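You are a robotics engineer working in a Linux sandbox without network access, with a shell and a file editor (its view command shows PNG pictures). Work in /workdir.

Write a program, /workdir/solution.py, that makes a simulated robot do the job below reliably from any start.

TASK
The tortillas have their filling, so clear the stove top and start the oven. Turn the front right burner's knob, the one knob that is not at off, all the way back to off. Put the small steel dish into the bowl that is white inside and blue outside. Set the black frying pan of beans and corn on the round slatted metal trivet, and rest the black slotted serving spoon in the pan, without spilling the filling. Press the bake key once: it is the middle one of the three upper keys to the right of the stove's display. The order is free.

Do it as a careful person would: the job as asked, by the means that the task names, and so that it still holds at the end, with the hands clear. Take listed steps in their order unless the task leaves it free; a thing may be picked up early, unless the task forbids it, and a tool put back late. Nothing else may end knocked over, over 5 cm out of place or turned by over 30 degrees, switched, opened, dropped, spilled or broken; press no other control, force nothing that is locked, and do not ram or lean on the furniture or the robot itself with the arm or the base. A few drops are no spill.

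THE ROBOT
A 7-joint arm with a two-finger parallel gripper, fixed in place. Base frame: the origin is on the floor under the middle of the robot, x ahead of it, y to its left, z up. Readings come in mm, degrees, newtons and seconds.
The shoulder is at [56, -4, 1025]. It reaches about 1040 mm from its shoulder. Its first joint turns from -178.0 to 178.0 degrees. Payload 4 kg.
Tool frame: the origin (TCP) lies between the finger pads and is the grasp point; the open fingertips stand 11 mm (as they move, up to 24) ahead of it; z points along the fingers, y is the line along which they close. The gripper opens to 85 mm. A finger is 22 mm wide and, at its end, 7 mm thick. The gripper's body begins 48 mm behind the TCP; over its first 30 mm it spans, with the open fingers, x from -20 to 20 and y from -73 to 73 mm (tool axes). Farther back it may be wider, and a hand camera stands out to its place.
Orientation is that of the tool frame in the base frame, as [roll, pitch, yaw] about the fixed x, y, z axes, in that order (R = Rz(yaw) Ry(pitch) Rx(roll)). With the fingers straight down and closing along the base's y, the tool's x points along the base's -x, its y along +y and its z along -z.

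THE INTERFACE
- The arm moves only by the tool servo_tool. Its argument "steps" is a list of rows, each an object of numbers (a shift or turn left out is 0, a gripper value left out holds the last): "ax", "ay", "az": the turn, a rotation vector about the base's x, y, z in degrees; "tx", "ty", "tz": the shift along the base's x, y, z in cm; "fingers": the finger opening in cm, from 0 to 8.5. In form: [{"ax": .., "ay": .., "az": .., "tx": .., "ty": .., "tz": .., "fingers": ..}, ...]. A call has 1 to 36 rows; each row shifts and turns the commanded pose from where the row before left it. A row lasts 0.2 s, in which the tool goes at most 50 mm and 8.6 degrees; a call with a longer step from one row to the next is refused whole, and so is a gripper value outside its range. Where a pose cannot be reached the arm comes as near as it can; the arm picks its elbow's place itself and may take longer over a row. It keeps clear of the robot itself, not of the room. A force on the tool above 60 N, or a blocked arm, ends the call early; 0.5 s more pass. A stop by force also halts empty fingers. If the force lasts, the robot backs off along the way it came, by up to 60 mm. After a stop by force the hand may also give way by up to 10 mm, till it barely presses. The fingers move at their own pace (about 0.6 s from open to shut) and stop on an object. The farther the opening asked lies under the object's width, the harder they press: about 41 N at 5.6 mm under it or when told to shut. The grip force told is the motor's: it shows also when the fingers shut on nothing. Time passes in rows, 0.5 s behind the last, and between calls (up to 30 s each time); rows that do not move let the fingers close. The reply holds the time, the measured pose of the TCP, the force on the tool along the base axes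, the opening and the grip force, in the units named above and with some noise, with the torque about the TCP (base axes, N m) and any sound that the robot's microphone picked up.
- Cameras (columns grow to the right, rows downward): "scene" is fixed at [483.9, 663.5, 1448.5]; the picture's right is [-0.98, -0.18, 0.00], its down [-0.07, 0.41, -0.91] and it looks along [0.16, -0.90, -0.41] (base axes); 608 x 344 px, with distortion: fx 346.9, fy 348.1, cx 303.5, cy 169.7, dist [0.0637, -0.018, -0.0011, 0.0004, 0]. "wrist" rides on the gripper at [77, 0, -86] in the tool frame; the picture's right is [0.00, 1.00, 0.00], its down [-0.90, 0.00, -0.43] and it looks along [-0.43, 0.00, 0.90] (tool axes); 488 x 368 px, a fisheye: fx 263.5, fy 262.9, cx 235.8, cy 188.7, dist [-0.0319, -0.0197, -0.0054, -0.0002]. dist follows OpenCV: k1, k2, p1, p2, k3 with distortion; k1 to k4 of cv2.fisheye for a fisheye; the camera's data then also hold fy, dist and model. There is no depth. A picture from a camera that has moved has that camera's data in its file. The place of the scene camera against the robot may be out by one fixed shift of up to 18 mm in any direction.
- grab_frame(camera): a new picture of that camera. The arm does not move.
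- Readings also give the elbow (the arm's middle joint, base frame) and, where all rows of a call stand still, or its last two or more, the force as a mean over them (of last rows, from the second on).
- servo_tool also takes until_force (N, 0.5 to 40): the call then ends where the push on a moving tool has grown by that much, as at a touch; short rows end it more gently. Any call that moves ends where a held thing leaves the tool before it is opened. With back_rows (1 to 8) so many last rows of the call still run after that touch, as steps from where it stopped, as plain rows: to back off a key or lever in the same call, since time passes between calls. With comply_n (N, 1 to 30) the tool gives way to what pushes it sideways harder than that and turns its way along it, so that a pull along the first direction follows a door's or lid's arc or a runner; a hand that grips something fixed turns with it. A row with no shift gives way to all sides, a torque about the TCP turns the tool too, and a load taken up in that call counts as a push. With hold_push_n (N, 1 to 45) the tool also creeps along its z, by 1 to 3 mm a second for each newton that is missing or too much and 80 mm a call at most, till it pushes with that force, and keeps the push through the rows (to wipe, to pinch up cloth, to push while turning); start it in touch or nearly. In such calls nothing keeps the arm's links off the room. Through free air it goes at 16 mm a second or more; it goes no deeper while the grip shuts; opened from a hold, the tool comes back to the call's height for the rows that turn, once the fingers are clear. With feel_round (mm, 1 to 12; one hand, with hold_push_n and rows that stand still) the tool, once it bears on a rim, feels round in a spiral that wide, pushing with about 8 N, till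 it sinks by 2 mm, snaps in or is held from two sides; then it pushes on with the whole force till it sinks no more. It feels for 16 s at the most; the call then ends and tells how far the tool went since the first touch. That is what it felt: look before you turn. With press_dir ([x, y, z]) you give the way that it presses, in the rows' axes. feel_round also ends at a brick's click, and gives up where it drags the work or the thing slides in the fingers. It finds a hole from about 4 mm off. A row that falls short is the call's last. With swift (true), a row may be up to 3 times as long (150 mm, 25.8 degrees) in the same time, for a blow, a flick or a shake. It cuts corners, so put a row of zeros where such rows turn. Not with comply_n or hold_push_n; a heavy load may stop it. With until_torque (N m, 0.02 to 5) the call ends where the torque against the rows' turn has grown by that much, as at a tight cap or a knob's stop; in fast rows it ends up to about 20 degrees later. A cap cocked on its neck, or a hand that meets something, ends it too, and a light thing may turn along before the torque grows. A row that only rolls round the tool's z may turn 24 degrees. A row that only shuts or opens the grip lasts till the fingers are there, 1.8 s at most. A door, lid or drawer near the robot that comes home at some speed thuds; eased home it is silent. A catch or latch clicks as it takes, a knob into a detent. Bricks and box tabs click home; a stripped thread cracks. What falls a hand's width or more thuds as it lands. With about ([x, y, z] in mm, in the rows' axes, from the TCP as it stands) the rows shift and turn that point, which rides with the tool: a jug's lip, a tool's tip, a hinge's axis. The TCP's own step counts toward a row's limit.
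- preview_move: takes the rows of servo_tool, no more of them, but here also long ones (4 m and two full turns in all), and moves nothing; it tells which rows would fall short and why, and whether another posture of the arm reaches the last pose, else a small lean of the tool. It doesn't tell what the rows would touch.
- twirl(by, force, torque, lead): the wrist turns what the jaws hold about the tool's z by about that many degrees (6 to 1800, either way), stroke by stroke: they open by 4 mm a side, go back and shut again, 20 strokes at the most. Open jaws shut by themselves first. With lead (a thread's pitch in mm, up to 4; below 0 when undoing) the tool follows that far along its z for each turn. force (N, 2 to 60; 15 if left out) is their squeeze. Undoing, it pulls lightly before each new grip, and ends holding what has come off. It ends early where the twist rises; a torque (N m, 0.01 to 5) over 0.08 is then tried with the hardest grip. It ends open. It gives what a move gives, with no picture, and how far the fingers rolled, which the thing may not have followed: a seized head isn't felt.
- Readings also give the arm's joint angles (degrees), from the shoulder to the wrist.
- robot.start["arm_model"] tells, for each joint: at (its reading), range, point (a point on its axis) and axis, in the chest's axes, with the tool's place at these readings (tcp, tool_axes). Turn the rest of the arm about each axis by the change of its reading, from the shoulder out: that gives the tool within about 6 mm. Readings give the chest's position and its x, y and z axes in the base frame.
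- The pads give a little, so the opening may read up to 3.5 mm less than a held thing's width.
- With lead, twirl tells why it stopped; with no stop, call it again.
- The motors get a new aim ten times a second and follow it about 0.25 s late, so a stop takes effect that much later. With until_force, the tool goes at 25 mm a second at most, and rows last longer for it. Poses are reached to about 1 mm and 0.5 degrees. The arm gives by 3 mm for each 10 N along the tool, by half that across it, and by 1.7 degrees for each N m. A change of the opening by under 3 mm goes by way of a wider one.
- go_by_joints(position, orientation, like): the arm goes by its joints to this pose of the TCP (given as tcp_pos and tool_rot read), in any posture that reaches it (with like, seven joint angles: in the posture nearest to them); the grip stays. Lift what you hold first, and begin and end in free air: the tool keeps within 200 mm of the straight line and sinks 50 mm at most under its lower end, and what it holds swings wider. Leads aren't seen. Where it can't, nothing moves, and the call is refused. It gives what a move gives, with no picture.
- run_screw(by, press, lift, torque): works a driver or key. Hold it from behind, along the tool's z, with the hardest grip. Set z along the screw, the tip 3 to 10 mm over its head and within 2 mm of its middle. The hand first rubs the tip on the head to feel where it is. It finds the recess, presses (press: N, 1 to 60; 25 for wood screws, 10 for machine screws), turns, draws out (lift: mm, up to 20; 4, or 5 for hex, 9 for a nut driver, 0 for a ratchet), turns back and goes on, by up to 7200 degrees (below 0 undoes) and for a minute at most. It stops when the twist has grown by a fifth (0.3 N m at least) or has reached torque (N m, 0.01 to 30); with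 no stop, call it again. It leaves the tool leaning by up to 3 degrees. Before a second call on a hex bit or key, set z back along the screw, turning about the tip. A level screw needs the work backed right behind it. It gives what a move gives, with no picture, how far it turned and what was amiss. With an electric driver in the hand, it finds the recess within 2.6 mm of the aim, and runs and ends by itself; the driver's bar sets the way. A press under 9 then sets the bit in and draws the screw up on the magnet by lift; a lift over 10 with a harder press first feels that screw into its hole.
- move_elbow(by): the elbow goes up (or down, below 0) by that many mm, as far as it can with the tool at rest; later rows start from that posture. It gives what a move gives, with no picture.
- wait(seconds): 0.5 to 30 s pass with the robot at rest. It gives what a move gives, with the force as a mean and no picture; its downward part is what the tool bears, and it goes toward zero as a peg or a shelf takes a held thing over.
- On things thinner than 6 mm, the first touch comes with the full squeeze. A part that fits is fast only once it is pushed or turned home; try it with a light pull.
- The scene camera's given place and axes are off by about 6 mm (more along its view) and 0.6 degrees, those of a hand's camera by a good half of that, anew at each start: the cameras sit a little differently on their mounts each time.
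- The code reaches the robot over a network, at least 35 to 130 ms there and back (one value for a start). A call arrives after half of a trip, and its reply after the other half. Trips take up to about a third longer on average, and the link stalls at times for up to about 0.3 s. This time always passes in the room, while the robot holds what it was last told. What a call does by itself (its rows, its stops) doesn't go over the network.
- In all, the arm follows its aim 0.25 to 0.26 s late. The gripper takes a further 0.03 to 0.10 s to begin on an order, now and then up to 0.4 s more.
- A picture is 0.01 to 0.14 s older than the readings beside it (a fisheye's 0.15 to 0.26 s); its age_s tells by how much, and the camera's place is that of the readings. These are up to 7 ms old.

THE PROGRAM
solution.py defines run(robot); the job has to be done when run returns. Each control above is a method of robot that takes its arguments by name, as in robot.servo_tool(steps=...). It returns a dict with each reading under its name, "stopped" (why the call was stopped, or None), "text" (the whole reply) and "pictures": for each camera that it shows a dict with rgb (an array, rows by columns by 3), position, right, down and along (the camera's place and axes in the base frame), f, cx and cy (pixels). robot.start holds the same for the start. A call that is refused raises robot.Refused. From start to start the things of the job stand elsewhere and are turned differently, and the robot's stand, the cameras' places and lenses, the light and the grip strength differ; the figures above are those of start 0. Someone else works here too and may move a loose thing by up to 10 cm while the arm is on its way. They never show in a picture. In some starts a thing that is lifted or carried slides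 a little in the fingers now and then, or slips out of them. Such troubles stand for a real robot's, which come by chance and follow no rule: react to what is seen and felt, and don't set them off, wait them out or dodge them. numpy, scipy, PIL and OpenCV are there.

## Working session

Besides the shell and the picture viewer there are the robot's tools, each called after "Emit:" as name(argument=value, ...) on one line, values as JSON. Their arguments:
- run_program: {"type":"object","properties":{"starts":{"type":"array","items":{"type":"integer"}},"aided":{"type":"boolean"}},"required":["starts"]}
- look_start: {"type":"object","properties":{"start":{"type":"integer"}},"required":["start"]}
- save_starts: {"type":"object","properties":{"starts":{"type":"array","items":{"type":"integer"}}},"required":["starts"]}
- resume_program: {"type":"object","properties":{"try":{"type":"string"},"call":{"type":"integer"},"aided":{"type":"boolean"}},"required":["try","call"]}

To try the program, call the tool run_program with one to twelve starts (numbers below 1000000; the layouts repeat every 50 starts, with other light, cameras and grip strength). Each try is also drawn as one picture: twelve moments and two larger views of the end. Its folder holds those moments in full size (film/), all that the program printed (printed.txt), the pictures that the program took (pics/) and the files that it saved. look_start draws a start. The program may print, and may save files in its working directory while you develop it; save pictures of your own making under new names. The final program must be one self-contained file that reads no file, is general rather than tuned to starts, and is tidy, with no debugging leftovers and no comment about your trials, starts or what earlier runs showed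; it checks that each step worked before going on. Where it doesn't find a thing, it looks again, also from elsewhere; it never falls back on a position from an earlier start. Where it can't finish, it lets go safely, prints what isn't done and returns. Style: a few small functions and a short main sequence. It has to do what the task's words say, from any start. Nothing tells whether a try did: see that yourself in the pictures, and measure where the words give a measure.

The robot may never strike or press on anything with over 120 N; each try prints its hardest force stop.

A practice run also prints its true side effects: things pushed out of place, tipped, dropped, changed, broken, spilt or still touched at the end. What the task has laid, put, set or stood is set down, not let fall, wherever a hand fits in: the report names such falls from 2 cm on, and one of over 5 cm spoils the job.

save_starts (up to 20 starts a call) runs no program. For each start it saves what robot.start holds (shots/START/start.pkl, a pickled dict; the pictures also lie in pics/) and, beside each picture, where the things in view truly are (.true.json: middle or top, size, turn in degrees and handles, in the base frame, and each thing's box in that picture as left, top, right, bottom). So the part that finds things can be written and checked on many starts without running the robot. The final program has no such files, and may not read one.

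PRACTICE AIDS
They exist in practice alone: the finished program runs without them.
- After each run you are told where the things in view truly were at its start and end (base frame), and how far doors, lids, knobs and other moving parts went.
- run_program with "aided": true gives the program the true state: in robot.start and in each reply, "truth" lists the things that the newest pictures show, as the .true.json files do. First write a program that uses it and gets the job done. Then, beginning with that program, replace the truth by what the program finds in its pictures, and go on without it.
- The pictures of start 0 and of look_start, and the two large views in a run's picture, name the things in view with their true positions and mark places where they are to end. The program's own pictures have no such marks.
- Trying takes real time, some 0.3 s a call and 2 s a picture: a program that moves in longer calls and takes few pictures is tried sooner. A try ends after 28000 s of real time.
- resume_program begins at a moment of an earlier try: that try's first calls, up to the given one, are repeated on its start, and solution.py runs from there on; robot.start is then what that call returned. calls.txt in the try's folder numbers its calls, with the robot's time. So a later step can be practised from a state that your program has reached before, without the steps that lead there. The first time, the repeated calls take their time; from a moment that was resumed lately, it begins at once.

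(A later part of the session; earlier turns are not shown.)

```bash
cd /workdir && cat src/a_core.py
```

```text
"""Clear the stove top and start the oven.

Lengths are in mm and angles in degrees; poses are 4 x 4 matrices. Once the stove is found, all
places are in the kitchen frame: its origin is on the floor under the front right knob, x points
into the stove, y to the left and z up.
"""
import itertools

import cv2
import numpy as np
from scipy.ndimage import map_coordinates
from scipy.spatial import cKDTree
from scipy.spatial.transform import Rotation

X, Y, Z = np.eye(3)
CAMERA = np.array([77.0, 0.0, -86.0])       # the wrist camera in the tool frame
CAMERA_TILT = 25.5
JOINT_TORQUES = np.array([35, 35, 35, 35, 8.1, 8.1, 8.1])      # N m that each joint can hold
COUNTER_Z, STOVE_Z, GRATE_Z = 915.0, 912.0, 946.0
NOTHING = np.zeros((0, 4))

# The mast on the robot's own stand and the head on top of it, as balls (x, y, z, radius) in the base frame.
MAST = np.array([[-66, 156, z, 35] for z in range(1000, 1500, 60)] + [[-40, 150, 1530, 100]], float)

# What stands in the kitchen, as boxes: x from, x to, y from, y to, z from, z to.
FURNITURE = np.array([
    [-122, 700, -2500, -120, 0, COUNTER_Z],
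    [12, 700, -112, 625, 0, STOVE_Z],
    [-75, 12, -100, 610, 500, 792],         # oven handle and towel
    [-20, 12, 53, 540, 812, 864],           # the other knobs
    [56, 530, -66, 180, 900, GRATE_Z],
    [10, 515, 300, 620, 940, 975],          # baking sheet
    [56, 530, 330, 575, 900, GRATE_Z],
    [570, 700, -112, 625, 900, 1085],       # back panel
    [588, 700, -112, 625, 1085, 1205],
    [333, 400, -427, -287, 900, 1108],      # bag of cheese
    [400, 700, -545, -335, 900, 1115],      # toaster
    [385, 700, -810, -585, 900, 1345],      # blender
    [480, 700, -295, -150, 900, 1105],      # knife block
    [340, 700, -2500, -130, 1340, 2200],    # wall cupboards
    [680, 900, -2500, 2000, 0, 2500],       # wall
], float)

# Loose things may stand anywhere on the counter, seen or not: the hand travels above the tallest.
LOOSE_THINGS = FURNITURE[0] + [0, 0, 0, 0, 0, 75]

# Where worktops and wall cupboards may be, in the base frame: kept clear till the stove is found.
UNKNOWN_ROOM = np.array([[100, 2000, -2000, 2000, 0, 1060], [650, 2000, -2000, 2000, 1335, 2500],
                         [500, 2000, -2000, -380, 1335, 2500]], float)


class Trouble(Exception):
    """A step did not work out."""


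# ---------------------------------------------------------------- geometry

def unit(v):
    return np.asarray(v, float) / np.linalg.norm(v, axis=-1, keepdims=True)


def heading(azimuth):
    a = np.radians(azimuth)
    return np.stack([np.cos(a), np.sin(a), np.zeros_like(a)], -1)


def azimuth_of(v):
    return np.degrees(np.arctan2(v[1], v[0]))


def shift(offset):
    pose = np.eye(4)
    pose[:3, 3] = offset
    return pose


def turn(axis, angle):
    pose = np.eye(4)
    pose[:3, :3] = Rotation.from_rotvec(unit(axis) * angle, degrees=True).as_matrix()
    return pose


def standing(place, azimuth):
    """The pose of a thing at that place, turned about the vertical."""
    return shift(place) @ turn(Z, azimuth)


def pointing(place, azimuth, tilt, roll=0.0):
    """A tool pose: fingers down, then swung up by tilt toward azimuth. At roll 0 the camera is on top."""
    return standing(place, azimuth) @ turn(Y, -tilt) @ turn(X, 180) @ turn(Z, roll)


def apply(pose, points):
    return np.asarray(points, float) @ np.swapaxes(pose[..., :3, :3], -1, -2) + pose[..., None, :3, 3].reshape(
        pose.shape[:-2] + (1,) * (pose.ndim > 2) + (3,))


def difference(a, b):
    """The shift and the rotation vector that lead from pose a to pose b."""
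    spin = Rotation.from_matrix(b[..., :3, :3] @ np.swapaxes(a[..., :3, :3], -1, -2))
    return b[..., :3, 3] - a[..., :3, 3], spin.as_rotvec(degrees=True)


def between(a, b, step, angle):
    """Evenly spaced poses after a, up to b. Both may be stacks of poses."""
    offset, spin = difference(a, b)
    count = int(np.ceil(max(np.linalg.norm(offset, axis=-1).max() / step,
                            np.linalg.norm(spin, axis=-1).max() / angle, 1e-3)))
    poses = []
    for part in np.arange(1, count + 1) / count:
        pose = a.copy()
        pose[..., :3, :3] = Rotation.from_rotvec(spin * part, degrees=True).as_matrix() @ a[..., :3, :3]
        pose[..., :3, 3] += offset * part
        poses.append(pose)
    return poses


def ring(radius, z, count=48):
    return heading(np.arange(count) * 360 / count) * radius + z * Z


def shell(profile, spacing=6.0):
    """Points on a round vessel, from its (radius, height) profile."""
    rings = [ring(r, z, int(2 * np.pi * r / spacing) + 1)
             for a, b in zip(profile, profile[1:])
             for r, z in np.linspace(a, b, int(np.hypot(*np.subtract(a, b)) / spacing) + 2)]
    return np.vstack(rings)


def surfaces(balls):
    """Points on each of the balls (x, y, z, radius)."""
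    directions = unit([d for d in itertools.product((-1, 0, 1), repeat=3) if any(d)])
    return balls[:, None, :3] + balls[:, None, 3:] * directions


def box_gaps(points, box):
    """How far points are outside a box; negative within it."""
    out = np.maximum(box[0::2] - points, points - box[1::2])
    return np.linalg.norm(np.maximum(out, 0), axis=-1) + np.minimum(out.max(-1), 0)


def tip_reach(opening):
    """How far the fingertips stand ahead of the TCP."""
    return np.sqrt(57.5 ** 2 - (opening / 2 - 5.7) ** 2) - 33


def hand_balls(opening):
    """Balls (x, y, z, radius) in the tool frame that fill out the hand."""
    half, tip = opening / 2, tip_reach(opening)
    side = [[7, half + 4, tip - 4, 4], [-7, half + 4, tip - 4, 4], [6, half + 5, tip - 17, 6],
            [-6, half + 5, tip - 17, 6], [0, half + 8, tip - 32, 12], [0, half + 21, tip - 50, 12],
            [0, half / 2 + 43, tip - 68, 11], [0, 60, -70, 12], [9, half / 2 + 9, -45, 11],
            [-9, half / 2 + 9, -45, 11], [0, 6, -92, 42], [55, 25, -165, 25]]
    middle = [[0, 0, -118, 40], [0, 0, -165, 46], [0, 0, -215, 46], [0, 0, -265, 46],
              [80, 0, -94, 25], [55, 0, -125, 20], [-20, 0, -82, 22]]
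    return np.vstack([side, np.multiply(side, [1, -1, 1, 1]), middle])


def finger_balls(opening):
    """Those that show in the wrist camera's pictures, with a margin."""
    balls = hand_balls(opening)
    return np.vstack([balls[(balls[:, 0] < 20) & (balls[:, 2] > -100)], [0, 0, -70, 28]]) + [0, 0, 0, 5]


# ---------------------------------------------------------------- the arm

class Arm:
    """The robot, with a model of its joints and of what is around it."""

    def __init__(self, robot):
        self.robot, self.reading = robot, robot.start
        self.to_base = np.eye(4)
        self.boxes = UNKNOWN_ROOM
        self.things = {}                                                # name: points on its surface
        self.held = NOTHING                                             # balls that ride with the tool
        self.way_out = []                                               # poses that lead back to free air
        self.taken_from = None                                          # the poses over and at a held thing's old place
        self.seen = {}                                                  # name: pose when last seen
        self.missed_at = []                                             # where things lay that a pinch has missed
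        self.spoon_in_pan = None                                        # the spoon's pose in the pan's frame
        self.key_touched = False
        self.camera_error = np.zeros(3)
        self.aim = self.pose
        model = robot.start["arm_model"]
        chest = shift(robot.start["chest position"])
        chest[:3, :3] = np.transpose(robot.start["chest axes"])
        self.rest_angles, self.limits = np.array(model["at"]), np.array(model["range"])
        self.pivots = apply(chest, model["point"])
        self.axes = unit(np.array(model["axis"]) @ chest[:3, :3].T)
        self.rest_pose = shift(model["tcp"])
        self.rest_pose[:3, :3] = Rotation.from_matrix(np.transpose(model["tool_axes"])).as_matrix()
        self.rest_pose = chest @ self.rest_pose

    def work_in(self, kitchen):
        """From now on use the frame whose pose in the present frame is given."""
        self.to_base = self.to_base @ kitchen
        self.aim = np.linalg.inv(kitchen) @ self.aim
        self.boxes, self.seen = FURNITURE, {}

    @property
    def pose(self):
        pose = shift(self.reading["tcp_pos"])
        pose[:3, :3] = Rotation.from_euler("xyz", self.reading["tool_rot"], degrees=True).as_matrix()
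        return np.linalg.inv(self.to_base) @ pose

    @property
    def angles(self):
        return np.array(self.reading["joint angles"], float)

    @property
    def opening(self):
        return self.reading["gripper_width"]

    @property
    def shoulder(self):
        return apply(np.linalg.inv(self.to_base), self.pivots[1])

    def forget(self, *names):
        for name in names:
            self.things.pop(name, None)

    def bearing(self, place):
        return azimuth_of(np.asarray(place) - self.shoulder)

    # -------- kinematics and planning

    def forward(self, angles):
        """Tool poses, joint places and joint axes for a stack of postures."""
        chain = np.tile(np.linalg.inv(self.to_base), (len(angles), 1, 1))
        places, axes = [], []
        for pivot, axis, change in zip(self.pivots, self.axes, (angles - self.rest_angles).T):
            places.append(chain[:, :3, :3] @ pivot + chain[:, :3, 3])
            axes.append(chain[:, :3, :3] @ axis)
            chain[:, :3, :3] = chain[:, :3, :3] @ Rotation.from_rotvec(np.outer(change, axis), degrees=True).as_matrix()
            chain[:, :3, 3] = places[-1] - chain[:, :3, :3] @ pivot
        return chain @ self.rest_pose, np.stack(places, 1), np.stack(axes, 1)

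    def inverse(self, goals, angles, rounds):
        """Postures near the given ones that reach the goals, and by how much they miss them."""
        for _ in range(rounds):
            poses, places, axes = self.forward(angles)
            offset, spin = difference(poses, goals)
            error = np.hstack([offset / 300, np.radians(spin)])
            jacobian = np.concatenate([np.cross(axes, poses[:, None, :3, 3] - places) / 300, axes], 2)
            square = jacobian.transpose(0, 2, 1) @ jacobian + 5e-4 * np.eye(6)
            change = np.degrees(jacobian @ np.linalg.solve(square, error[..., None]))[..., 0]
            change /= np.maximum(1, np.abs(change).max(1, keepdims=True) / 25)
            angles = np.clip(angles + change, self.limits[:, 0] + 1, self.limits[:, 1] - 1)
        return angles, 300 * np.linalg.norm(error, axis=1)

    def gaps(self, centres, radii):
        """How far balls are from the furniture and from the loose things."""
        gap = np.full(centres.shape[:-1], 60.0) + radii
        for box in self.boxes:
            gap = np.minimum(gap, box_gaps(centres, box))
        if self.things:
            tree = cKDTree(np.vstack(list(self.things.values())))
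            gap = np.minimum(gap, tree.query(centres, distance_upper_bound=90)[0])
        return gap - radii

    def hand_gaps(self, poses, balls, travelling=False):
        centres, radii = apply(poses, balls[:, :3]), balls[:, 3]
        gaps = self.gaps(centres, radii)
        return np.minimum(gaps, box_gaps(centres, LOOSE_THINGS) - radii) if travelling else gaps

    def arm_gaps(self, angles, balls):
        """The gaps of the forearm to the room, of the hand to the robot's own column and of the arm to the mast."""
        poses, places, _ = self.forward(angles)
        upper_arm, forearm = (np.linspace(places[:, joint], places[:, joint + 2], 5, axis=1) for joint in (1, 3))
        links = apply(self.to_base, np.concatenate([upper_arm, forearm], 1))
        mast = np.linalg.norm(links[:, :, None] - MAST[:, :3], axis=-1) - MAST[:, 3] - 70
        spots = np.concatenate([apply(poses, balls[:, :3]), forearm[:, -1:]], 1) - self.shoulder
        spots[..., 2] = np.maximum(spots[..., 2] - 30, 0)
        own = np.linalg.norm(spots, axis=-1) - np.append(balls[:, 3], 46) - 65
        return np.c_[self.gaps(forearm, 60.0), own.min(1), mast.min((1, 2))]

    def effort(self, angles, burden):
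        """The largest share of a joint's strength that holds the arm and a burden (x, y, z on the tool, N)."""
        poses, places, axes = self.forward(angles)
        weights = [(places[:, [1, 3]].mean(1), 23, 3), (places[:, [3, 5]].mean(1), 16, 5),
                   (apply(poses, [-155 * Z])[:, 0], 23, 7), (apply(poses, [burden[:3]])[:, 0], burden[3], 7)]
        torques = sum((np.cross(centre[:, None] - places, weight * Z) * axes).sum(2) * (np.arange(7) < joints)
                      for centre, weight, joints in weights)
        return (np.abs(torques) / 1000 / JOINT_TORQUES).max(1)

    @staticmethod
    def crowding(gaps):
        """A cost that rises steeply as gaps close."""
        return np.exp(-np.maximum(gaps, -60) / 6).sum(-1)

    def plan(self, paths, opening, costs=0.0, held=NOTHING, burdens=None, touching=0):
        """Choose among paths (lists of poses) the one that the arm follows best.

        held are balls that ride with the tool, burdens what it bears at each pose of a path.
        The last so many stations as touching tells need only be within reach, not in free air.
        Returns the path's number and the posture in which to begin it.
        """
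        balls = np.vstack([hand_balls(opening), held])
        legs = np.swapaxes(paths, 0, 1)
        burdens = np.zeros((len(legs), 4)) if burdens is None else burdens
        stations = [(legs[0], burdens[0])]
        for a, b, burden in zip(legs, legs[1:], burdens[1:]):
            stations += [(poses, burden) for poses in between(a, b, 35, 10)]
        gaps = np.min([self.hand_gaps(poses, balls, travelling=number == 0)
                       for number, (poses, _) in enumerate(stations[:len(stations) - touching])], 0)
        costs = costs + 10 * self.crowding(gaps)
        order = [i for i in np.argsort(costs) if gaps[i].min() > -2]
        best = (np.inf, None, None)
        for first in range(0, len(order), 30):
            if costs[order[first]] + 30 > best[0]:
                break
            seeds = self.seeds(legs[0][order[first]], bool(np.any(burdens)))
            found = self.best_posture(order[first:first + 30], seeds, stations, costs, balls)
            best = min(best, found, key=lambda choice: choice[0])
        if best[1] is None:
            raise Trouble("the arm finds no free way there")
        return best[1], best[2]

    def seeds(self, pose, laden):
        """Postures to search from. For a load, the elbow may lie out to the side, which spares the wrist."""
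        ahead = azimuth_of(apply(self.to_base, pose[:3, 3]) - self.pivots[0])
        arms = [(0, 30, 0, 80), (-35, 30, -35, 80), (35, 30, 35, 80)] + [(-70, 70, -80, 120), (70, 70, 80, 120)] * laden
        return [self.angles] + [[ahead + a1, a2, a3, a4, a5, a6, a7] for a1, a2, a3, a4 in arms
                                for a5, a6 in ((0, 60), (0, -50), (-70, 60), (70, 60)) for a7 in (-110, 0, 110)]

    def best_posture(self, numbers, seeds, stations, costs, balls):
        """Follow the numbered paths from several postures; gives the best cost, number and posture."""
        number = np.repeat(numbers, len(seeds))
        start, miss = self.inverse(stations[0][0][number], np.tile(seeds, (len(numbers), 1)), 25)
        number, start = number[miss < 2], start[miss < 2]
        angles, strain = start, np.zeros(len(start))
        for poses, burden in stations:
            if not len(number):
                break
            reached, miss = self.inverse(poses[number], angles, 5)
            gaps, effort = self.arm_gaps(reached, balls), self.effort(reached, burden)
            room = np.minimum(reached - self.limits[:, 0], self.limits[:, 1] - reached)
            jump = np.abs(reached - angles).max(1)
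            strain = np.maximum(strain, 10 * self.crowding(gaps) + 60 * np.exp(-room / 8).sum(1)
                                + 600 * np.maximum(effort - 0.9, 0) + np.maximum(jump - 15, 0)
                                + np.maximum(-10 - reached[:, 1], 0) + 0.2 * np.abs(reached[:, 2])
                                + 8 * (reached[:, 5] < 10))
            good = (miss < 2) & (gaps.min(1) > 0) & (effort < 0.99)
            number, start, angles, strain = number[good], start[good], reached[good], strain[good]
        if not len(number):
            return np.inf, None, None
        total = costs[number] + strain + 0.05 * np.abs(start - self.angles).max(1)
        return total.min(), number[total.argmin()], start[total.argmin()]

    def joint_path(self, goal, balls):
        """Postures from the present one to the goal, with a detour where the straight way is tight."""
        start, part = self.angles, np.linspace(0, 1, 25)[:, None, None]
        for count, spread in ((120, 1.0), (1500, 1.5)):
            detours = np.random.default_rng(0).normal(0, spread, (count, 7)) * [15, 20, 15, 20, 20, 30, 15]
            detours[0] = 0
            ways = start + part * (goal - start) + np.sqrt(np.sin(np.pi * part).clip(0)) * detours
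            ways = np.clip(ways, self.limits[:, 0], self.limits[:, 1])
            tools = np.array([self.forward(angles)[0] for angles in ways])
            gaps = np.array([np.hstack([self.hand_gaps(poses, balls, travelling=True), self.arm_gaps(angles, balls)])
                             for poses, angles in zip(tools, ways[:-1])])
            length = np.linalg.norm(np.diff(tools[..., :3, 3], axis=0), axis=2).sum(0)
            best = np.argmin(self.crowding(gaps[1:] - 25).sum(0) + 0.03 * np.linalg.norm(detours, axis=1)
                             + 0.01 * length)
            if np.all(gaps[:, best] >= np.minimum(gaps[0, best] - 3, 0)):
                return ways[:, best]
        raise Trouble("the arm finds no free way there")

    # -------- moving

    def travel(self, pose, posture):
        """Go through free air to a pose, arriving in the given posture."""
        way = self.joint_path(posture, np.vstack([hand_balls(self.opening), self.held]))
        poses, last = [*self.forward(way[:-1])[0], pose], 0
        for number, angles in enumerate(way):
            behind, ahead = np.abs(angles - way[last]).max(), np.abs(angles - posture).max()
            if number == len(way) - 1 or (behind > 28 and ahead > 10):
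                try:
                    self.go_by_joints(poses[number], angles)
                except self.robot.Refused:
                    self.move(*poses[last + 1:number + 1])
                last = number

    def go_by_joints(self, pose, posture):
        goal = self.to_base @ pose
        self.reading = self.robot.go_by_joints(
            position=goal[:3, 3].tolist(), like=posture.tolist(),
            orientation=Rotation.from_matrix(goal[:3, :3]).as_euler("xyz", degrees=True).tolist())
        self.aim = self.pose if self.reading["stopped"] else pose
        if self.reading["stopped"]:
            raise Trouble(f"a move was stopped: {self.reading['stopped']}")

    def begin(self, paths, opening, costs=0.0):
        """Choose one of the paths, go to its first pose and return its number."""
        number, posture = self.plan(paths, opening, costs, self.held)
        self.travel(paths[number][0], posture)
        return number

    def servo(self, **orders):
        try:
            self.reading = self.robot.servo_tool(**orders)
        except self.robot.Refused as refusal:
            self.load()
            self.aim = self.pose
            raise Trouble(f"a move was refused: {refusal}") from None

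    def move(self, *goals, step=30.0, angle=6.0, touch=None):
        """Go in straight lines through the goals. With touch (N), stop at one and return True."""
        rows, last = [], self.aim
        for goal in goals:
            for pose in between(last, goal, step, angle):
                offset, spin = difference(self.to_base @ last, self.to_base @ pose)
                rows.append(dict(zip(("tx", "ty", "tz", "ax", "ay", "az"), np.append(offset / 10, spin).tolist())))
                last = pose
        for first in range(0, len(rows), 36):
            self.servo(steps=rows[first:first + 36], **({"until_force": touch} if touch else {}))
            stopped = self.reading["stopped"]
            if stopped or "out of reach" in self.reading["text"]:
                self.aim = self.pose
                if touch and stopped and "as much as was asked" in stopped:
                    return True
                raise Trouble(f"a move was stopped: {stopped or 'out of reach'}")
        self.aim = last
        return False

    def press(self, direction, force):
        """Creep forward till the tool pushes with that force. Returns the sounds heard."""
        self.servo(steps=[{"tx": 0}] * 9, hold_push_n=force, press_dir=(self.to_base[:3, :3] @ direction).tolist())
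        self.aim = self.pose
        return self.reading.get("heard", "")

    def grip(self, opening):
        self.servo(steps=[{"fingers": opening / 10}])

    def load(self):
        """The mean force and moment on the resting tool."""
        self.reading = self.robot.wait(seconds=0.6)
        spin = self.to_base[:3, :3]
        return np.array(self.reading["force"]) @ spin, np.array(self.reading["moment"]) @ spin

    # -------- looking

    def picture(self):
        """What the wrist camera sees past the fingers and what they hold."""
        view = self.view("wrist")
        view.position += self.pose[:3, :3] @ self.camera_error
        for points in surfaces(np.vstack([finger_balls(self.opening), self.held])):
            view.hide(apply(self.pose, points))
        return view

    def view(self, camera, frame=np.eye(4)):
        return View(self.robot.grab_frame(camera=camera)["pictures"][camera], np.linalg.inv(self.to_base @ frame))
```

```bash
cd /workdir && cat src/b_vision.py
```

```text
# ---------------------------------------------------------------- seeing

class View:
    """A picture with its camera, placed in the working frame."""

    def __init__(self, data, frame):
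        self.data = data
        self.position = apply(frame, data["position"])
        self.axes = np.array([data["right"], data["down"], data["along"]]) @ frame[:3, :3].T
        red, green, blue = np.log(cv2.GaussianBlur(data["rgb"].astype(np.float32), (0, 0), 0.7) + 12).transpose(2, 0, 1)
        self.white = np.minimum(np.minimum(red, green), blue)
        self.light = np.maximum(np.maximum(red, green), blue)
        tint = blue - np.maximum(red, green)                # it counts as blue only beyond the tint of what is white
        self.blue = np.maximum(tint, np.median(tint[self.white >= np.percentile(self.white, 70)]))
        self.hidden = np.zeros(red.shape, np.uint8)

    def project(self, points):
        """The columns and rows of points; NaN beyond the rim of the lens."""
        x, y, z = np.moveaxis(((points - self.position) @ self.axes.T).astype(np.float32), -1, 0)
        off_axis = np.hypot(x, y) + 1e-6
        angle, k = np.arctan2(off_axis, z), self.data["dist"]
        if self.data["model"] == "fisheye":
            radius = angle * np.polyval([k[3], k[2], k[1], k[0], 1], angle ** 2)
        else:
            radius = np.tan(angle) * np.polyval([k[4], k[1], k[0], 1], np.tan(angle) ** 2)
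        scale = np.where(angle < 1.03, radius / off_axis, np.nan)
        return self.data["cx"] + self.data["f"] * x * scale, self.data["cy"] + self.data["fy"] * y * scale

    def sample(self, image, points):
        """An image's values where the points appear; NaN where they are out of sight."""
        columns, rows = np.nan_to_num(self.project(points), nan=-9)
        return map_coordinates(np.where(self.hidden, np.nan, image), [rows, columns], order=1, cval=np.nan)

    def hide(self, points):
        """Leave out the part of the picture that a thing with these points covers."""
        pixels = np.transpose(self.project(points))
        pixels = pixels[np.isfinite(pixels[:, 0])].round().astype(np.int32)
        if len(pixels) > 2:
            cv2.fillConvexPoly(self.hidden, cv2.convexHull(pixels), 1)


def edge(corners, normal, spacing):
    """Points along a line, each with the direction in which the picture brightens."""
    lines = [np.linspace(a, b, int(np.linalg.norm(np.subtract(b, a)) / spacing) + 2)
             for a, b in zip(corners, corners[1:])]
    return np.array([[point, normal] for point in np.vstack(lines)], float)


def rim(radius, z, count):
    """The edge of a dark disc."""
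    return np.stack([ring(radius, z, count), ring(1, 0, count)], 1)


def mirrored(edges):
    return np.vstack([edges, edges * [1, -1, 1]])


def outline(profile, spacing):
    """The edge of a dark thing that lies along x, from its (x, half width, z) profile."""
    return mirrored(np.vstack([edge([a, b], unit(np.cross(Z, np.subtract(b, a))), spacing)[1:]
                               for a, b in zip(profile, profile[1:])]))


def stripe(middle, along, across, count):
    """Both edges of a dark line, from half its length and half its width."""
    return np.array([[point + side, unit(side)] for point in np.linspace(middle - along, middle + along, count)
                     for side in (across, -across)])


def placed(places, points):
    """A model's points for each of several places (x, y, z, azimuth)."""
    ahead, left = heading(places[:, None, 3]), heading(places[:, None, 3] + 90)
    return places[:, None, :3] + points[:, :1] * ahead + points[:, 1:2] * left + points[:, 2:] * Z


def grid(centre, spans, steps):
    counts = np.round(np.divide(spans, np.maximum(steps, 1e-9)))
    ranges = [middle + step * np.arange(-count, count + 1) for middle, step, count in zip(centre, steps, counts)]
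    return np.stack(np.meshgrid(*ranges), -1).reshape(-1, len(ranges))


class Pattern:
    """The edges by which a thing is known: they show as a rise of about contrast within gap to each side."""

    def __init__(self, edges, gap, contrast, channel="white", either_way=False):
        self.edges, self.gap, self.contrast = np.vstack(edges), gap, contrast
        self.channel, self.either_way = channel, either_way

    def clarity(self, view, places, gap=0.0):
        """How clearly the edges show at each place, up to 1. Those out of sight count as half missing."""
        image, scores = getattr(view, self.channel), []
        points, across = self.edges[:, 0], max(gap, self.gap) * self.edges[:, 1]
        for some in np.array_split(places, len(places) // 4000 + 1):
            rise = view.sample(image, placed(some, points + across)) - view.sample(image, placed(some, points - across))
            rise = np.tanh((np.abs(rise) if self.either_way else rise) / self.contrast)
            scores.append(2 * np.nansum(rise, 1) / (len(points) + np.isfinite(rise).sum(1)))
        return np.concatenate(scores)

    def fit(self, view, places, steps):
        """Refine the best few of the places, from the given steps down. Gives the best place and its clarity."""
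        steps, found = np.array(steps, float), [(np.zeros(4), -1.0)]
        coarse = max(*steps[:3], self.gap)
        scores = self.clarity(view, places, coarse)
        for _ in range(min(4, len(places))):
            place = places[scores.argmax()]
            scores[np.all(np.abs(places - place) <= 3 * steps, axis=1)] = -1
            for part in 0.5 ** np.arange(1, 4 + np.log2(coarse / self.gap)):
                nearby = grid(place, 2 * part * steps, part * steps)
                rated = self.clarity(view, nearby, part * coarse)
                place = nearby[rated.argmax()]
            found.append((place, rated.max()))
        return max(found, key=lambda choice: choice[1])


# ---------------------------------------------------------------- what the things look like

KNOB = np.array([0.0, 0.0, 838.0])           # where the knob's bar rises from its disc
KNOB_UP, KNOB_OUT = unit([0.13, 0, 0.99]), unit([-0.99, 0, 0.13])
KEY = np.array([588.0, 190.0, 1144.0])
KEY_AXIS = unit([0.98, 0, -0.21])
KEY_UP = np.cross(KEY_AXIS, Y)

# Vessels are (radius, height) profiles, handles are rows of balls (x, y, z, radius).
DISH_R, DISH_H = 42.0, 23.0
DISH = [(0, 0), (26, 0), (35, 10), (DISH_R, DISH_H)]
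BOWL_R, BOWL_H = 72.0, 67.0
BOWL = [(0, 8), (27, 8), (44, 19), (57, 34), (66, 51), (BOWL_R, BOWL_H)]
TRIVET_R, TRIVET_H = 90.0, 18.0
TRIVET_Z = COUNTER_Z + TRIVET_H
PAN_R, PAN_H = 156.0, 49.5
PAN = [(0, 15), (115, 15), (140, 25), (PAN_R, PAN_H)]
HANDLE = np.array([[168, 0, 50, 10], [183, 0, 62, 10], [208, 0, 74, 12], [233, 0, 81, 13], [258, 0, 87, 14],
                   [283, 0, 92, 15], [308, 0, 96, 16], [328, 0, 98, 16], [345, 0, 99, 14]], float)
SPOON = np.array([[-155, 0, -7, 12], [-130, 0, -3, 13], [-105, 0, 0, 13], [-70, 0, 6, 12], [-40, 0, 10, 8],
                  [-10, 0, 13, 7], [20, 0, 14, 7], [50, 0, 12, 7], [85, 0, -2, 14], [120, -25, -3, 16],
                  [120, 25, -3, 16], [155, 0, -3, 17]], float)
SPOON_HEAD_X, SPOON_AXIS_Z = 117.0, 15.0
BURNER = np.array([180.0, 53.0, GRATE_Z])

STOVE = Pattern([edge([[-122, -135, 910], [-122, -800, 910]], X, 25),           # the counter's front
                 edge([[-115, -129, 908], [500, -129, 908]], -Y, 30),           # its end at the stove
                 edge([[60, 299, 959], [470, 299, 959]], -Y, 30),               # the baking sheet
                 edge([[13, 350, 968], [13, 570, 968]], -X, 25),
                 edge([[330, -58, 924], [490, -58, 924]], -Y, 30),              # the right grate
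                 edge([[330, 170, 935], [490, 170, 935]], Y, 30)], 2.5, 0.5)
STOVE_WITH_PAN = Pattern([STOVE.edges, rim(PAN_R, PAN_H, 24) + [BURNER, 0 * Z]], 10, 0.5)
DISPLAY = Pattern([edge([middle - half, middle + half], normal, 3) for middle, half, normal in (    # from the bake key
    (67.5 * Y + 15 * KEY_UP, 26 * Y, KEY_UP), (67.5 * Y - 11 * KEY_UP, 26 * Y, -KEY_UP),
    (39 * Y + 2 * KEY_UP, 11 * KEY_UP, -Y), (96 * Y + 2 * KEY_UP, 11 * KEY_UP, Y))], 1, 0.8)
POINTER = stripe(23 * KNOB_OUT + 11.5 * KNOB_UP, 5.5 * KNOB_UP, 1.2 * Y, 12)
BAR = stripe(20 * KNOB_OUT - 15 * KNOB_UP, 7 * KNOB_UP, 6.3 * Y, 10) * [[1], [-1]]
KNOB_PANEL = Pattern([POINTER + [77.2 * Y, 0 * Y],                              # the next knob and two seams
                      stripe(-13 * KNOB_OUT + 41 * KNOB_UP, 16 * Y, 1.4 * KNOB_UP, 9),
                      stripe(-13 * KNOB_OUT - 30.5 * KNOB_UP - 48 * Y, 12 * Y, 2.5 * KNOB_UP, 7)], 1.2, 0.2)
DISH_DISC = Pattern([rim(DISH_R, DISH_H, 48)], 3, 0.15)
DISH_RIM = Pattern([rim(DISH_R, DISH_H, 72)], 1.5, 0.15, either_way=True)
BOWL_OUTSIDE = Pattern([np.roll(rim(BOWL_R + 1, BOWL_H, 72), 16, 0)[:33]], 1.5, 0.15, "blue")
TRIVET_RIM = Pattern([rim(TRIVET_R, TRIVET_H - 6, 48)], 2, 0.5)
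PAN_RIM = Pattern([rim(PAN_R, PAN_H - 2.5, 48)], 4, 0.8)
PAN_GRIP = Pattern([outline([[200, 13, 67], [258, 14.5, 84], [310, 16, 94], [345, 15, 95], [357, 5, 95]], 8)], 4, 0.8)
WHOLE_PAN = Pattern([rim(PAN_R, PAN_H - 2.5, 72), PAN_GRIP.edges], 2, 0.8)
GRIP_FROM_SIDE = Pattern([edge([[195, 0, 77], [210, 0, 84], [240, 0, 93], [280, 0, 100], [320, 0, 104]], Z, 10),
                          edge([[195, 0, 59], [230, 0, 69], [270, 0, 76], [320, 0, 82]], -Z, 10),
                          edge([[193, 0, 62], [193, 0, 72]], -X, 1)], 2.5, 0.4, "light")
SPOON_HEAD = Pattern([rim(42, 1, 24)], 8, 0.5)
SPOON_OUTLINE = np.array([                                                      # from the middle of its head
    [-292, 3, -11], [-285, 11, -11], [-250, 13, -8], [-215, 12.5, -4], [-175, 10, 2], [-162, 6.5, 5], [-75, 6, 9],
    [-54, 9, 3], [-35, 26, 1], [-15, 36.5, 1], [8, 40, 1], [30, 35, 1], [45, 22, 2], [53, 2, 2]])
WHOLE_SPOONS = {roll: Pattern([apply(turn(X, roll), outline(SPOON_OUTLINE, 15))], 2, 0.5)
                for roll in (0, 180, 159, -159)}                                # face up, or on its back
SPOON_TAIL = Pattern([outline(SPOON_OUTLINE[:4] + 250 * X, 6)], 3, 0.3)


def fingertips(opening):
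    """The outline of the finger pads as the wrist camera sees them, in the tool frame."""
    half, tip = opening / 2, tip_reach(opening) - 1
    return Pattern([mirrored(edge([[7.7, half, tip], [-13.3, half, tip], [-13.3, half, tip - 30]], -Y, 2.5)),
                    mirrored(edge([[8.7, half + 1, tip], [8.7, half + 5.5, tip]], unit([1, 0, 1]), 0.6)),
                    mirrored(edge([[8.7, half + 6.5, tip - 1], [8.7, half + 6.5, tip - 5]], Y, 2))], 0.5, 0.5)


# ---------------------------------------------------------------- spotting things in a picture

def worktop(near, reach, step, radius=0.0):
    """Places on the stove top and the counter that have room for a thing of that radius."""
    places = grid([*near[:2], 0, 0], [reach, reach, 0, 0], [step, step, 0, 0])
    x, y = places[:, :2].T
    places[:, 2] = np.where(y > -122, STOVE_Z, COUNTER_Z)
    free = (np.hypot(x - near[0], y - near[1]) < reach) & (x > np.where(y > -122, 12, -122)) & (y < 620)
    for box in FURNITURE[(FURNITURE[:, 4] < 950) & (FURNITURE[:, 5] > 950 - 10 * (radius > 0))]:
        free &= (x < box[0] - radius) | (x > box[1] + radius) | (y < box[2] - radius) | (y > box[3] + radius)
    return places[free]


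def turned(places, step):
    return (places[:, None] + np.outer(np.arange(-180, 180, step), [0, 0, 0, 1])).reshape(-1, 4)


def pose_if_clear(place, score, least):
    return standing(place[:3], place[3]) if score > least else None


def light_inside(view, places, radius, z):
    """Those places where nothing within the ring is much darker than what is round it."""
    inside = view.sample(view.white, placed(places, np.vstack([ring(part * radius, z, 8) for part in (0.3, 0.6, 0.8)])))
    outside = view.sample(view.white, placed(places, ring(1.4 * radius, z, 12)))
    dark = inside < np.sort(np.nan_to_num(outside), 1)[:, -4:-3] - 1
    return places[(dark.sum(1) < 2) & (np.isfinite(inside).sum(1) > 10)]


def spot_stove(view):
    """From anywhere before it; only roughly."""
    steps = [20, 20, 0, 3]
    return pose_if_clear(*STOVE_WITH_PAN.fit(view, grid([400, 0, 0, 0], [300, 450, 0, 90], steps), steps), 0.4)


def measure_stove(view, rough):
    steps = [5, 5, 0, 1]
    places = grid([*rough[:3, 3], azimuth_of(rough[:3, 0])], [40, 40, 0, 6], steps)
    return pose_if_clear(*STOVE.fit(view, places, steps), 0.4)


def measure_fingers(view, opening):
    """How far the fingertips seem to be from their place in the tool frame, and how clearly they show."""
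    steps = [2, 2, 2, 0]
    place, score = fingertips(opening).fit(view, grid([0, 0, 0, 0], [12, 12, 12, 0], steps), steps)
    return np.append(place[:3], score)


def spot_dish(view, near, reach):
    places = light_inside(view, worktop(near, reach, 5, 25), DISH_R, DISH_H)
    place, score = DISH_DISC.fit(view, places, [5, 5, 0, 0])
    steps = [1, 1, 0, 0]
    return pose_if_clear(DISH_RIM.fit(view, grid(place, [9, 9, 0, 0], steps), steps)[0], score, 0.5)


def spot_bowl(view, near, reach):
    """Goes by the blue outside under the near half of its rim."""
    places = light_inside(view, worktop(near, reach, 4, 50), BOWL_R, BOWL_H)
    places[:, 3] = azimuth_of((view.position - places[:, :3]).T)
    return pose_if_clear(*BOWL_OUTSIDE.fit(view, places, [4, 4, 0, 0]), 0.3)


def spot_trivet(view, near, reach):
    return pose_if_clear(*TRIVET_RIM.fit(view, worktop(near, reach, 6, 60), [6, 6, 0, 0]), 0.5)


def spot_spoon(view, near, reach):
    places, steps = worktop(near, reach + 120, 6, 10) + [0, 0, SPOON_AXIS_Z, 0], [6, 6, 0, 2]
    heads = places[np.argsort(-SPOON_HEAD.clarity(view, places))[:150]]
    rough = grid(WHOLE_SPOONS[0].fit(view, turned(heads, 2), steps)[0], [30, 30, 0, 4], steps)
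    fits = {roll: pattern.fit(view, rough, steps) for roll, pattern in WHOLE_SPOONS.items()}
    roll = max(fits, key=lambda roll: fits[roll][1] + 0.03 * (roll == 0))
    pose = pose_if_clear(*fits[roll], 0.5)
    return None if pose is None else pose @ shift(-SPOON_HEAD_X * X) @ turn(X, roll)


def spot_pan(view, near, reach):
    places = worktop(near, reach, 10)
    places[:, 2] = np.where(places[:, 1] > -70, GRATE_Z, TRIVET_Z)
    place, _ = PAN_RIM.fit(view, places, [10, 10, 0, 0])
    place, grip = PAN_GRIP.fit(view, turned(place[None], 1), [0, 0, 0, 1])
    place, score = WHOLE_PAN.fit(view, place[None], [3, 3, 6, 1])
    place[2] = min(GRATE_Z, TRIVET_Z, COUNTER_Z, key=lambda level: abs(level - place[2]))
    return pose_if_clear(place, min(score, grip), 0.35)


def spot_shifted(view, pose, pattern, least):
    """Where a thing is now that had that pose, from a close view of a part of it."""
    steps = [4, 4, 0, 0]
    places = grid([*pose[:3, 3], azimuth_of(pose[:3, 0])], [100, 100, 0, 0], steps)
    return pose_if_clear(*pattern.fit(view, places, steps), least)


def watch_trivet(view, trivet):
    """Where a distant camera sees the trivet."""
    pixel, steps = np.linalg.norm(view.position - trivet[:3, 3]) / view.data["f"], [8, 8, 0, 0]
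    places = grid([*trivet[:3, 3], 0], [140, 140, 0, 0], steps)
    return pose_if_clear(*Pattern([TRIVET_RIM.edges], pixel, 0.5).fit(view, places, steps), 0.55)


def spot_key(view):
    steps = [3, 3, 0, 0]
    return pose_if_clear(*DISPLAY.fit(view, grid([*KEY, 0], [25, 25, 0, 0], steps), steps), 0.6)


def best_turn(view, edges, places, angles):
    """At which of the angles and places the edges on the knob show best, and how clearly."""
    scores = np.array([Pattern([apply(turn(KNOB_OUT, angle), edges)], 1.2, 0.4).clarity(view, places)
                       for angle in angles])
    angle, place = np.unravel_index(scores.argmax(), scores.shape)
    return angles[angle], places[place], scores.max()


def spot_knob(view):
    """The knob's place and how far it is turned from off, or None."""
    steps = [1, 1, 0, 0]
    place, panel = KNOB_PANEL.fit(view, grid([*KNOB, 0], [14, 14, 0, 0], steps), steps)
    angle, place, score = best_turn(view, POINTER, place[None], np.arange(-10, 190))
    if angle < 45:
        places = grid(place, [0, 2.4, 0, 0], [0, 0.3, 0, 0])
        angle, place, score = best_turn(view, np.vstack([POINTER, BAR]), places, angle + np.arange(-15, 15, 0.5))
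    return (place[:3], angle) if min(panel, score) > 0.2 else None


def shows_dish(view, bowl):
    """Whether a grey ring lies in the white bowl."""
    wall, floor = (view.sample(view.white, bowl[:3, 3] + ring(radius, z)) for radius, z in ((64, 50), (36, 28)))
    return np.nanmedian(wall) - np.nanpercentile(floor, 30) > 0.18


def shows_spoon(view, spoon):
    """Whether the end of the spoon's handle is about where that pose has it."""
    steps = [6, 6, 0, 3]
    places = grid([*apply(spoon, SPOON[1, 0] * X), azimuth_of(spoon[:3, 0])], [48, 48, 0, 18], steps)
    return SPOON_TAIL.fit(view, places, steps)[1] > 0.6
```

```bash
cd /workdir && sed -n 1,330p src/c_steps.py
```

```text
# ---------------------------------------------------------------- looking for things

# For each thing: how it is spotted, from how far and at what slant, and the places to look over.
SEARCHES = {
    "pan": (spot_pan, 380, 0, [[170, 0], [30, -350], [100, -600]]),
    "bowl": (spot_bowl, 300, 40, [[80, -620], [100, -820], [100, -380]]),
    "dish": (spot_dish, 250, 0, [[400, 250], [170, 240], [200, -130], [100, -400], [100, -650]]),
    "spoon": (spot_spoon, 330, 0, [[200, -470], [60, -350], [150, -700], [300, 150]]),
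    "trivet": (spot_trivet, 300, 0, [[30, -370], [60, -600], [200, -280]]),
}


def face(arm, place, distance, slant=0, swing=0):
    """Turn the wrist camera on a place, as nearly from that distance and slant as the arm allows."""
    sight = turn(Y, 8 - CAMERA_TILT)[:3, 2]
    options = list(itertools.product((1, 0.85, 1.2), (-25, 0, 25), range(0, 61, 10), (0, 180)))
    poses = [pointing(place, arm.bearing(place) + side, lean + (CAMERA_TILT - 8) * (1 if roll == 0 else -1), roll)
             @ shift(-CAMERA - part * distance * sight) for part, side, lean, roll in options]
    costs = [abs(lean - slant) + 3 * max(slant - lean, 0) + 0.1 * abs(side - swing) + 30 * abs(part - 1)
             for part, side, lean, _ in options]
    arm.begin([[pose] for pose in poses], 85, np.array(costs))


def sighting(arm, name, near, reach):
    """The thing's pose in a new picture, or None."""
    view = arm.picture()
    for other, points in arm.things.items():
        if not other.startswith(name):
            view.hide(points)
    return SEARCHES[name][0](view, near, reach)


def find(arm, name):
    """Look where the thing was last seen, then over the likely places. Gives its pose as seen from close by."""
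    _, distance, slant, places = SEARCHES[name]
    looks = [(np.append(place, COUNTER_Z), 1.3 * distance) for place in places]
    if name in arm.seen:
        looks.insert(0, (arm.seen[name][:3, 3], distance))
    for (lean, swing), (place, away) in itertools.product(((0, 0), (20, 25)), looks):
        for _ in range(3):
            face(arm, place + 30 * Z, away, slant + lean, swing)
            pose = sighting(arm, name, place, 0.9 * away)
            if pose is None:
                break
            if away == distance and np.linalg.norm(pose[:2, 3] - place[:2]) < 30:
                note(arm, name, pose)
                return pose
            place, away = pose[:3, 3], distance
    raise Trouble(f"the {name} is not to be seen")


def note(arm, name, pose):
    """Remember where a thing is, and keep clear of it if it stands tall."""
    arm.seen[name] = pose
    if name == "bowl":
        arm.things["bowl"] = apply(pose, shell(BOWL, 4))
    if name == "pan":
        arm.things["pan"] = apply(pose, shell(PAN, 8))
        arm.things["pan handle"] = apply(pose, np.vstack(surfaces(HANDLE)))
        if arm.spoon_in_pan is not None:
            arm.things["pan spoon"] = apply(pose @ arm.spoon_in_pan, np.vstack(surfaces(SPOON)))


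def check_same_place(name, before, now, slack=15):
    if now is not None and np.linalg.norm(now[:2, 3] - before[:2, 3]) > slack:
        raise Trouble(f"the {name} has been moved")


def check_unmoved(arm, name, elsewhere):
    """A last look from where the hand is, or from elsewhere if that shows nothing."""
    here, before = arm.aim, arm.seen[name]
    now = sighting(arm, name, before[:3, 3], 120)
    if now is None:
        arm.move(elsewhere)
        now = sighting(arm, name, before[:3, 3], 120)
        arm.move(here, touch=6)
    check_same_place(name, before, now)


def check_pan_unmoved(arm, pattern=WHOLE_PAN, least=0.35):
    check_same_place("pan", arm.seen["pan"], spot_shifted(arm.picture(), arm.seen["pan"], pattern, least))


# ---------------------------------------------------------------- the kitchen

def survey(arm, rough, views):
    """The stove's pose, measured from above where it roughly is; None if its edges are not there."""
    for slant, y in views:
        face(arm, apply(rough, [150, y, STOVE_Z]), 500, slant)
        stove = measure_stove(arm.picture(), rough)
        if stove is not None:
            return stove
    return None


def find_stove(arm):
    """Look ahead and to both sides till the stove is made out and a closer look bears that out."""
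    for tilt, azimuth in itertools.product((20, 30), (0, 30, -30)):
        arm.begin([[pointing(arm.shoulder + 270 * heading(azimuth) + 300 * Z, azimuth, tilt, 180)]], 85)
        rough = spot_stove(arm.picture())
        stove = None if rough is None else survey(arm, rough, [(10, 0), (30, 0)])
        if stove is not None:
            return arm.work_in(stove)
    raise Trouble("the stove is not to be seen")


def calibrate_camera(arm):
    """Tell how the wrist camera sits on its mount, from the fingertips seen against the counter."""
    find(arm, "pan")
    arm.grip(50)
    fits = []
    for y, slant in ((-250, 0), (-400, 0), (-650, 20), (-750, 40)):
        face(arm, [130, y, COUNTER_Z], 280, slant)
        fits.append(measure_fingers(arm.view("wrist", arm.pose), arm.opening))
    offsets, scores = np.split(np.array(fits), [3], axis=1)
    if scores.max() < 0.35:
        raise Trouble("the fingertips are not to be seen")
    arm.camera_error = -np.median(offsets[scores[:, 0] > 0.85 * scores.max()], 0)


def survey_kitchen(arm):
    stove = survey(arm, np.eye(4), itertools.product((10, 30), (0, -100, 100)))
    if stove is None:
        raise Trouble("the edges of the stove are not to be seen")
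    arm.work_in(stove)


# ---------------------------------------------------------------- taking and putting

def approach(grasp, gap, aside=0.0):
    """The path of a grasp: over the thing, before it, next to it, at it; then eased aside and lifted."""
    near = grasp @ shift(-gap * Z)
    return [shift(90 * Z) @ near, near @ shift(-60 * Z), near, grasp,
            shift(aside + 6 * Z) @ grasp, shift(aside + 100 * Z) @ grasp]


def pinch(arm, grasp, on_wall=False):
    """Go in and shut the fingers. Returns whether they hold something."""
    if arm.move(grasp, touch=6) and np.linalg.norm(arm.aim[:3, 3] - grasp[:3, 3]) > 11:
        return False
    if on_wall:                                     # nearly shut, they get farther down a vessel's wall
        arm.grip(11)
        arm.press(unit(grasp[2, 1] * grasp[:3, 1] - Z), 3)
    arm.grip(0)
    return arm.opening > 1.5


def misses(arm, name):
    """How often a pinch has missed the thing where it lies now."""
    return sum(np.linalg.norm(place - arm.seen[name][:3, 3]) < 25 for place in arm.missed_at)


def pick(arm, name, paths, costs, opening):
    """Take a thing along the best of the paths, after a miss along another. Returns that path's number."""
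    if misses(arm, name):
        costs = costs + np.random.default_rng(len(arm.missed_at)).uniform(0, 25, len(costs))
    arm.grip(opening)
    number = arm.begin(paths, opening, costs)
    over, before, near, grasp, eased, lifted = paths[number]
    arm.way_out = [before, over]
    arm.move(before)
    if arm.move(near, touch=6):
        raise Trouble("the fingers met something on the way down")
    check_unmoved(arm, name, before)
    if not pinch(arm, grasp, on_wall=name == "dish"):
        arm.missed_at.append(arm.seen[name][:3, 3])
        arm.grip(opening)
        raise Trouble(f"the fingers missed the {name}")
    arm.way_out, arm.taken_from = [], (lifted, shift(-6 * Z) @ eased)
    arm.move(eased, lifted, step=15)
    check_grip(arm)
    return number


def riding(in_hand, balls):
    """A held thing's balls in the tool frame."""
    return np.c_[apply(in_hand, balls[:, :3]), balls[:, 3]]


def check_grip(arm):
    if arm.opening < 1.5:
        arm.taken_from, arm.held = None, NOTHING
        raise Trouble("the fingers are empty")


def put(arm, over, rest, opening, slack, early=20):
    """Lower the held thing from over its place till it rests, let go and draw back."""
    arm.way_out = [over]
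    if arm.move(shift(-slack * Z) @ rest, touch=2.5) and arm.aim[2, 3] > rest[2, 3] + early:
        raise Trouble("something is in the way below")
    arm.grip(opening)
    arm.way_out, arm.taken_from, arm.held = [], None, NOTHING
    arm.move(arm.aim @ shift(-25 * Z), step=10)
    arm.move(over)


def withdraw(arm):
    """Get the hand into free air, and put back what it still holds."""
    way, arm.way_out = arm.way_out, []
    arm.move(*way)
    if arm.taken_from is not None and arm.opening > 1.5:
        over, grasp = arm.taken_from
        arm.travel(over, arm.plan([[over, grasp]], arm.opening)[1])
        put(arm, over, grasp, arm.opening + 15, 6, np.inf)
    arm.taken_from, arm.held = None, NOTHING


# ---------------------------------------------------------------- the knob

def at_knob(knob, tilt, right, up, back=0.0):
    """Fingers down before the knob, their tips offset from the middle of its bar; higher up, farther out."""
    out = np.interp(up, [8, 60, 190], [3, 25, 35]) + back
    return pointing(knob - right * Y + up * KNOB_UP - out * X, 0, tilt, 180) @ shift([14, 0, -24])


def find_knob(arm, tilt):
    """The knob's place and how far it is turned from off."""
    arm.move(at_knob(KNOB, tilt, 0, 60))
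    arm.grip(56)
    for right, up in ((0, 60), (0, 45), (10, 80), (-10, 80)):
        arm.move(at_knob(KNOB, tilt, right, up))
        found = spot_knob(arm.picture())
        if found is not None:
            return found
    raise Trouble("the knob is not to be seen")


def push_knob(arm, knob, tilt, angle):
    """Push the right end of the bar down with the shut fingers."""
    arc = [at_knob(knob, tilt, 7.5 + 14 * np.cos(a) + 6 * np.sin(a), 6 * np.cos(a) - 14 * np.sin(a))
           for a in np.radians(np.linspace(max(80 - angle, 0), 75, 6))]
    arm.grip(0)
    arm.move(at_knob(knob, tilt, 21, 40), shift(8 * KNOB_UP) @ arc[0])
    arm.move(*arc, touch=15)
    arm.move(at_knob(knob, tilt, 20, 0, 4), at_knob(knob, tilt, 20, 40))


def pinch_knob(arm, knob, tilt):
    """Shut the fingers on the bar, which sets it upright, and ease it on till its stop is felt."""
    arm.move(at_knob(knob, tilt, 0, 40))
    arm.move(at_knob(knob, tilt, 0, 8, 3), at_knob(knob, tilt, 0, -14), touch=8)
    arm.grip(7)
    for _ in range(8):
        if arm.load()[1] @ KNOB_OUT > 0.14:
            break
        arm.move(shift(knob) @ turn(KNOB_OUT, -0.5) @ shift(-knob) @ arm.aim)
    arm.grip(56)
    arm.move(at_knob(knob, tilt, 0, -12, 6), at_knob(knob, tilt, 0, 40), step=10)


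def turn_knob_off(arm):
    find(arm, "pan")
    tilts = np.array([4, 8, 12, 16, 20])
    paths = [[at_knob(KNOB, tilt, 0, up) for up in (190, 60, 8, -14)] for tilt in tilts]
    number = arm.begin(paths, 50, 2 * tilts)
    arm.way_out, tilt, pinches = paths[number][1::-1], tilts[number], 0
    for _ in range(7):
        knob, angle = find_knob(arm, tilt)
        if pinches and angle < (1.5 if pinches < 3 else 3):
            return withdraw(arm)
        if angle < 28:
            pinch_knob(arm, knob, tilt)
            pinches += 1
        else:
            push_knob(arm, knob, tilt, angle)
    raise Trouble("the knob is not at off")


# ---------------------------------------------------------------- the dish

def rim_pinch(side, lean, flare=28, deeper=0.0):
    """A tool pose in the dish's frame that pinches its rim, leaning along the wall, camera up."""
    return (turn(Z, side) @ shift([-DISH_R, 0, DISH_H]) @ turn(Y, -flare) @ shift(-deeper * Z)
            @ turn(X, lean + 180) @ turn(Z, -90 * np.sign(lean)) @ shift(-13 * Z))


def pick_dish(arm, dish):
    """Pinch the dish's rim and lift it. Returns the dish's pose in the tool frame."""
    asides = np.vstack([0 * Z, ring(12, 0, 8)])                 # out from under the baking sheet's rim
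    aside = asides[arm.gaps(dish[:3, 3] + asides + 55 * Z, 0.0).round().argmax()]
    options = list(itertools.product(range(-180, 180, 10), (-50, -42, -35, 35, 42, 50), (28, 18)))
    paths = [approach(dish @ rim_pinch(*option), 40, aside) for option in options]
    costs = np.array([abs(abs(lean) - 42) + 2 * (28 - flare) for _, lean, flare in options])
    side, lean, _ = options[pick(arm, "dish", paths, costs, 22)]
    in_hand = np.linalg.inv(rim_pinch(side, lean, deeper=4.0))
    arm.held = riding(in_hand, np.c_[ring(DISH_R - 12, DISH_H / 2, 8), np.full(8, 16)])
    return in_hand


def ways_into_bowl(arm, bowl, in_hand):
    """Paths that bring the held dish down into the bowl, and what each costs."""
    centre, wall = bowl[:3, 3], np.array(BOWL, float)
    points = apply(in_hand, shell(DISH, 10))
    paths, costs = [], []
    for swing, tilt, roll in itertools.product((-15, 0, 15), range(25, 65, 5), range(-50, 51, 10)):
        pose = pointing([0, 0, 0], arm.bearing(centre) + swing, tilt, roll)
        slope = np.degrees(np.arccos((pose @ in_hand)[2, 2]))
        for ahead in (0, 8) if slope < 36 else ():
            centred = shift(ahead * heading(arm.bearing(centre)) - apply(pose @ in_hand, DISH_H / 2 * Z)) @ pose
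            spots = apply(centred, points)
            height = (np.interp(np.hypot(spots[:, 0], spots[:, 1]), *wall.T) - spots[:, 2]).max()
            for spare in (0, 8, 16):
                paths.append([shift(centre + (height + up) * Z) @ centred for up in (90, spare)])
                costs.append(2 * (height + 2 * spare) + 0.5 * slope)
    return paths, np.array(costs)


def dish_is_in_bowl(arm):
    bowl = find(arm, "bowl")
    face(arm, bowl[:3, 3] + 30 * Z, 280)
    return shows_dish(arm.picture(), bowl)


def dish_into_bowl(arm):
    if dish_is_in_bowl(arm):
        return
    find(arm, "pan")
    in_hand = pick_dish(arm, find(arm, "dish"))
    paths, costs = ways_into_bowl(arm, find(arm, "bowl"), in_hand)
    number, posture = arm.plan(paths, 10, costs)
    over, rest = paths[number]
    arm.travel(over, posture)
    check_grip(arm)
    put(arm, over, rest, 16, 4)
    if not dish_is_in_bowl(arm):
        raise Trouble("the dish is not in the bowl")
```

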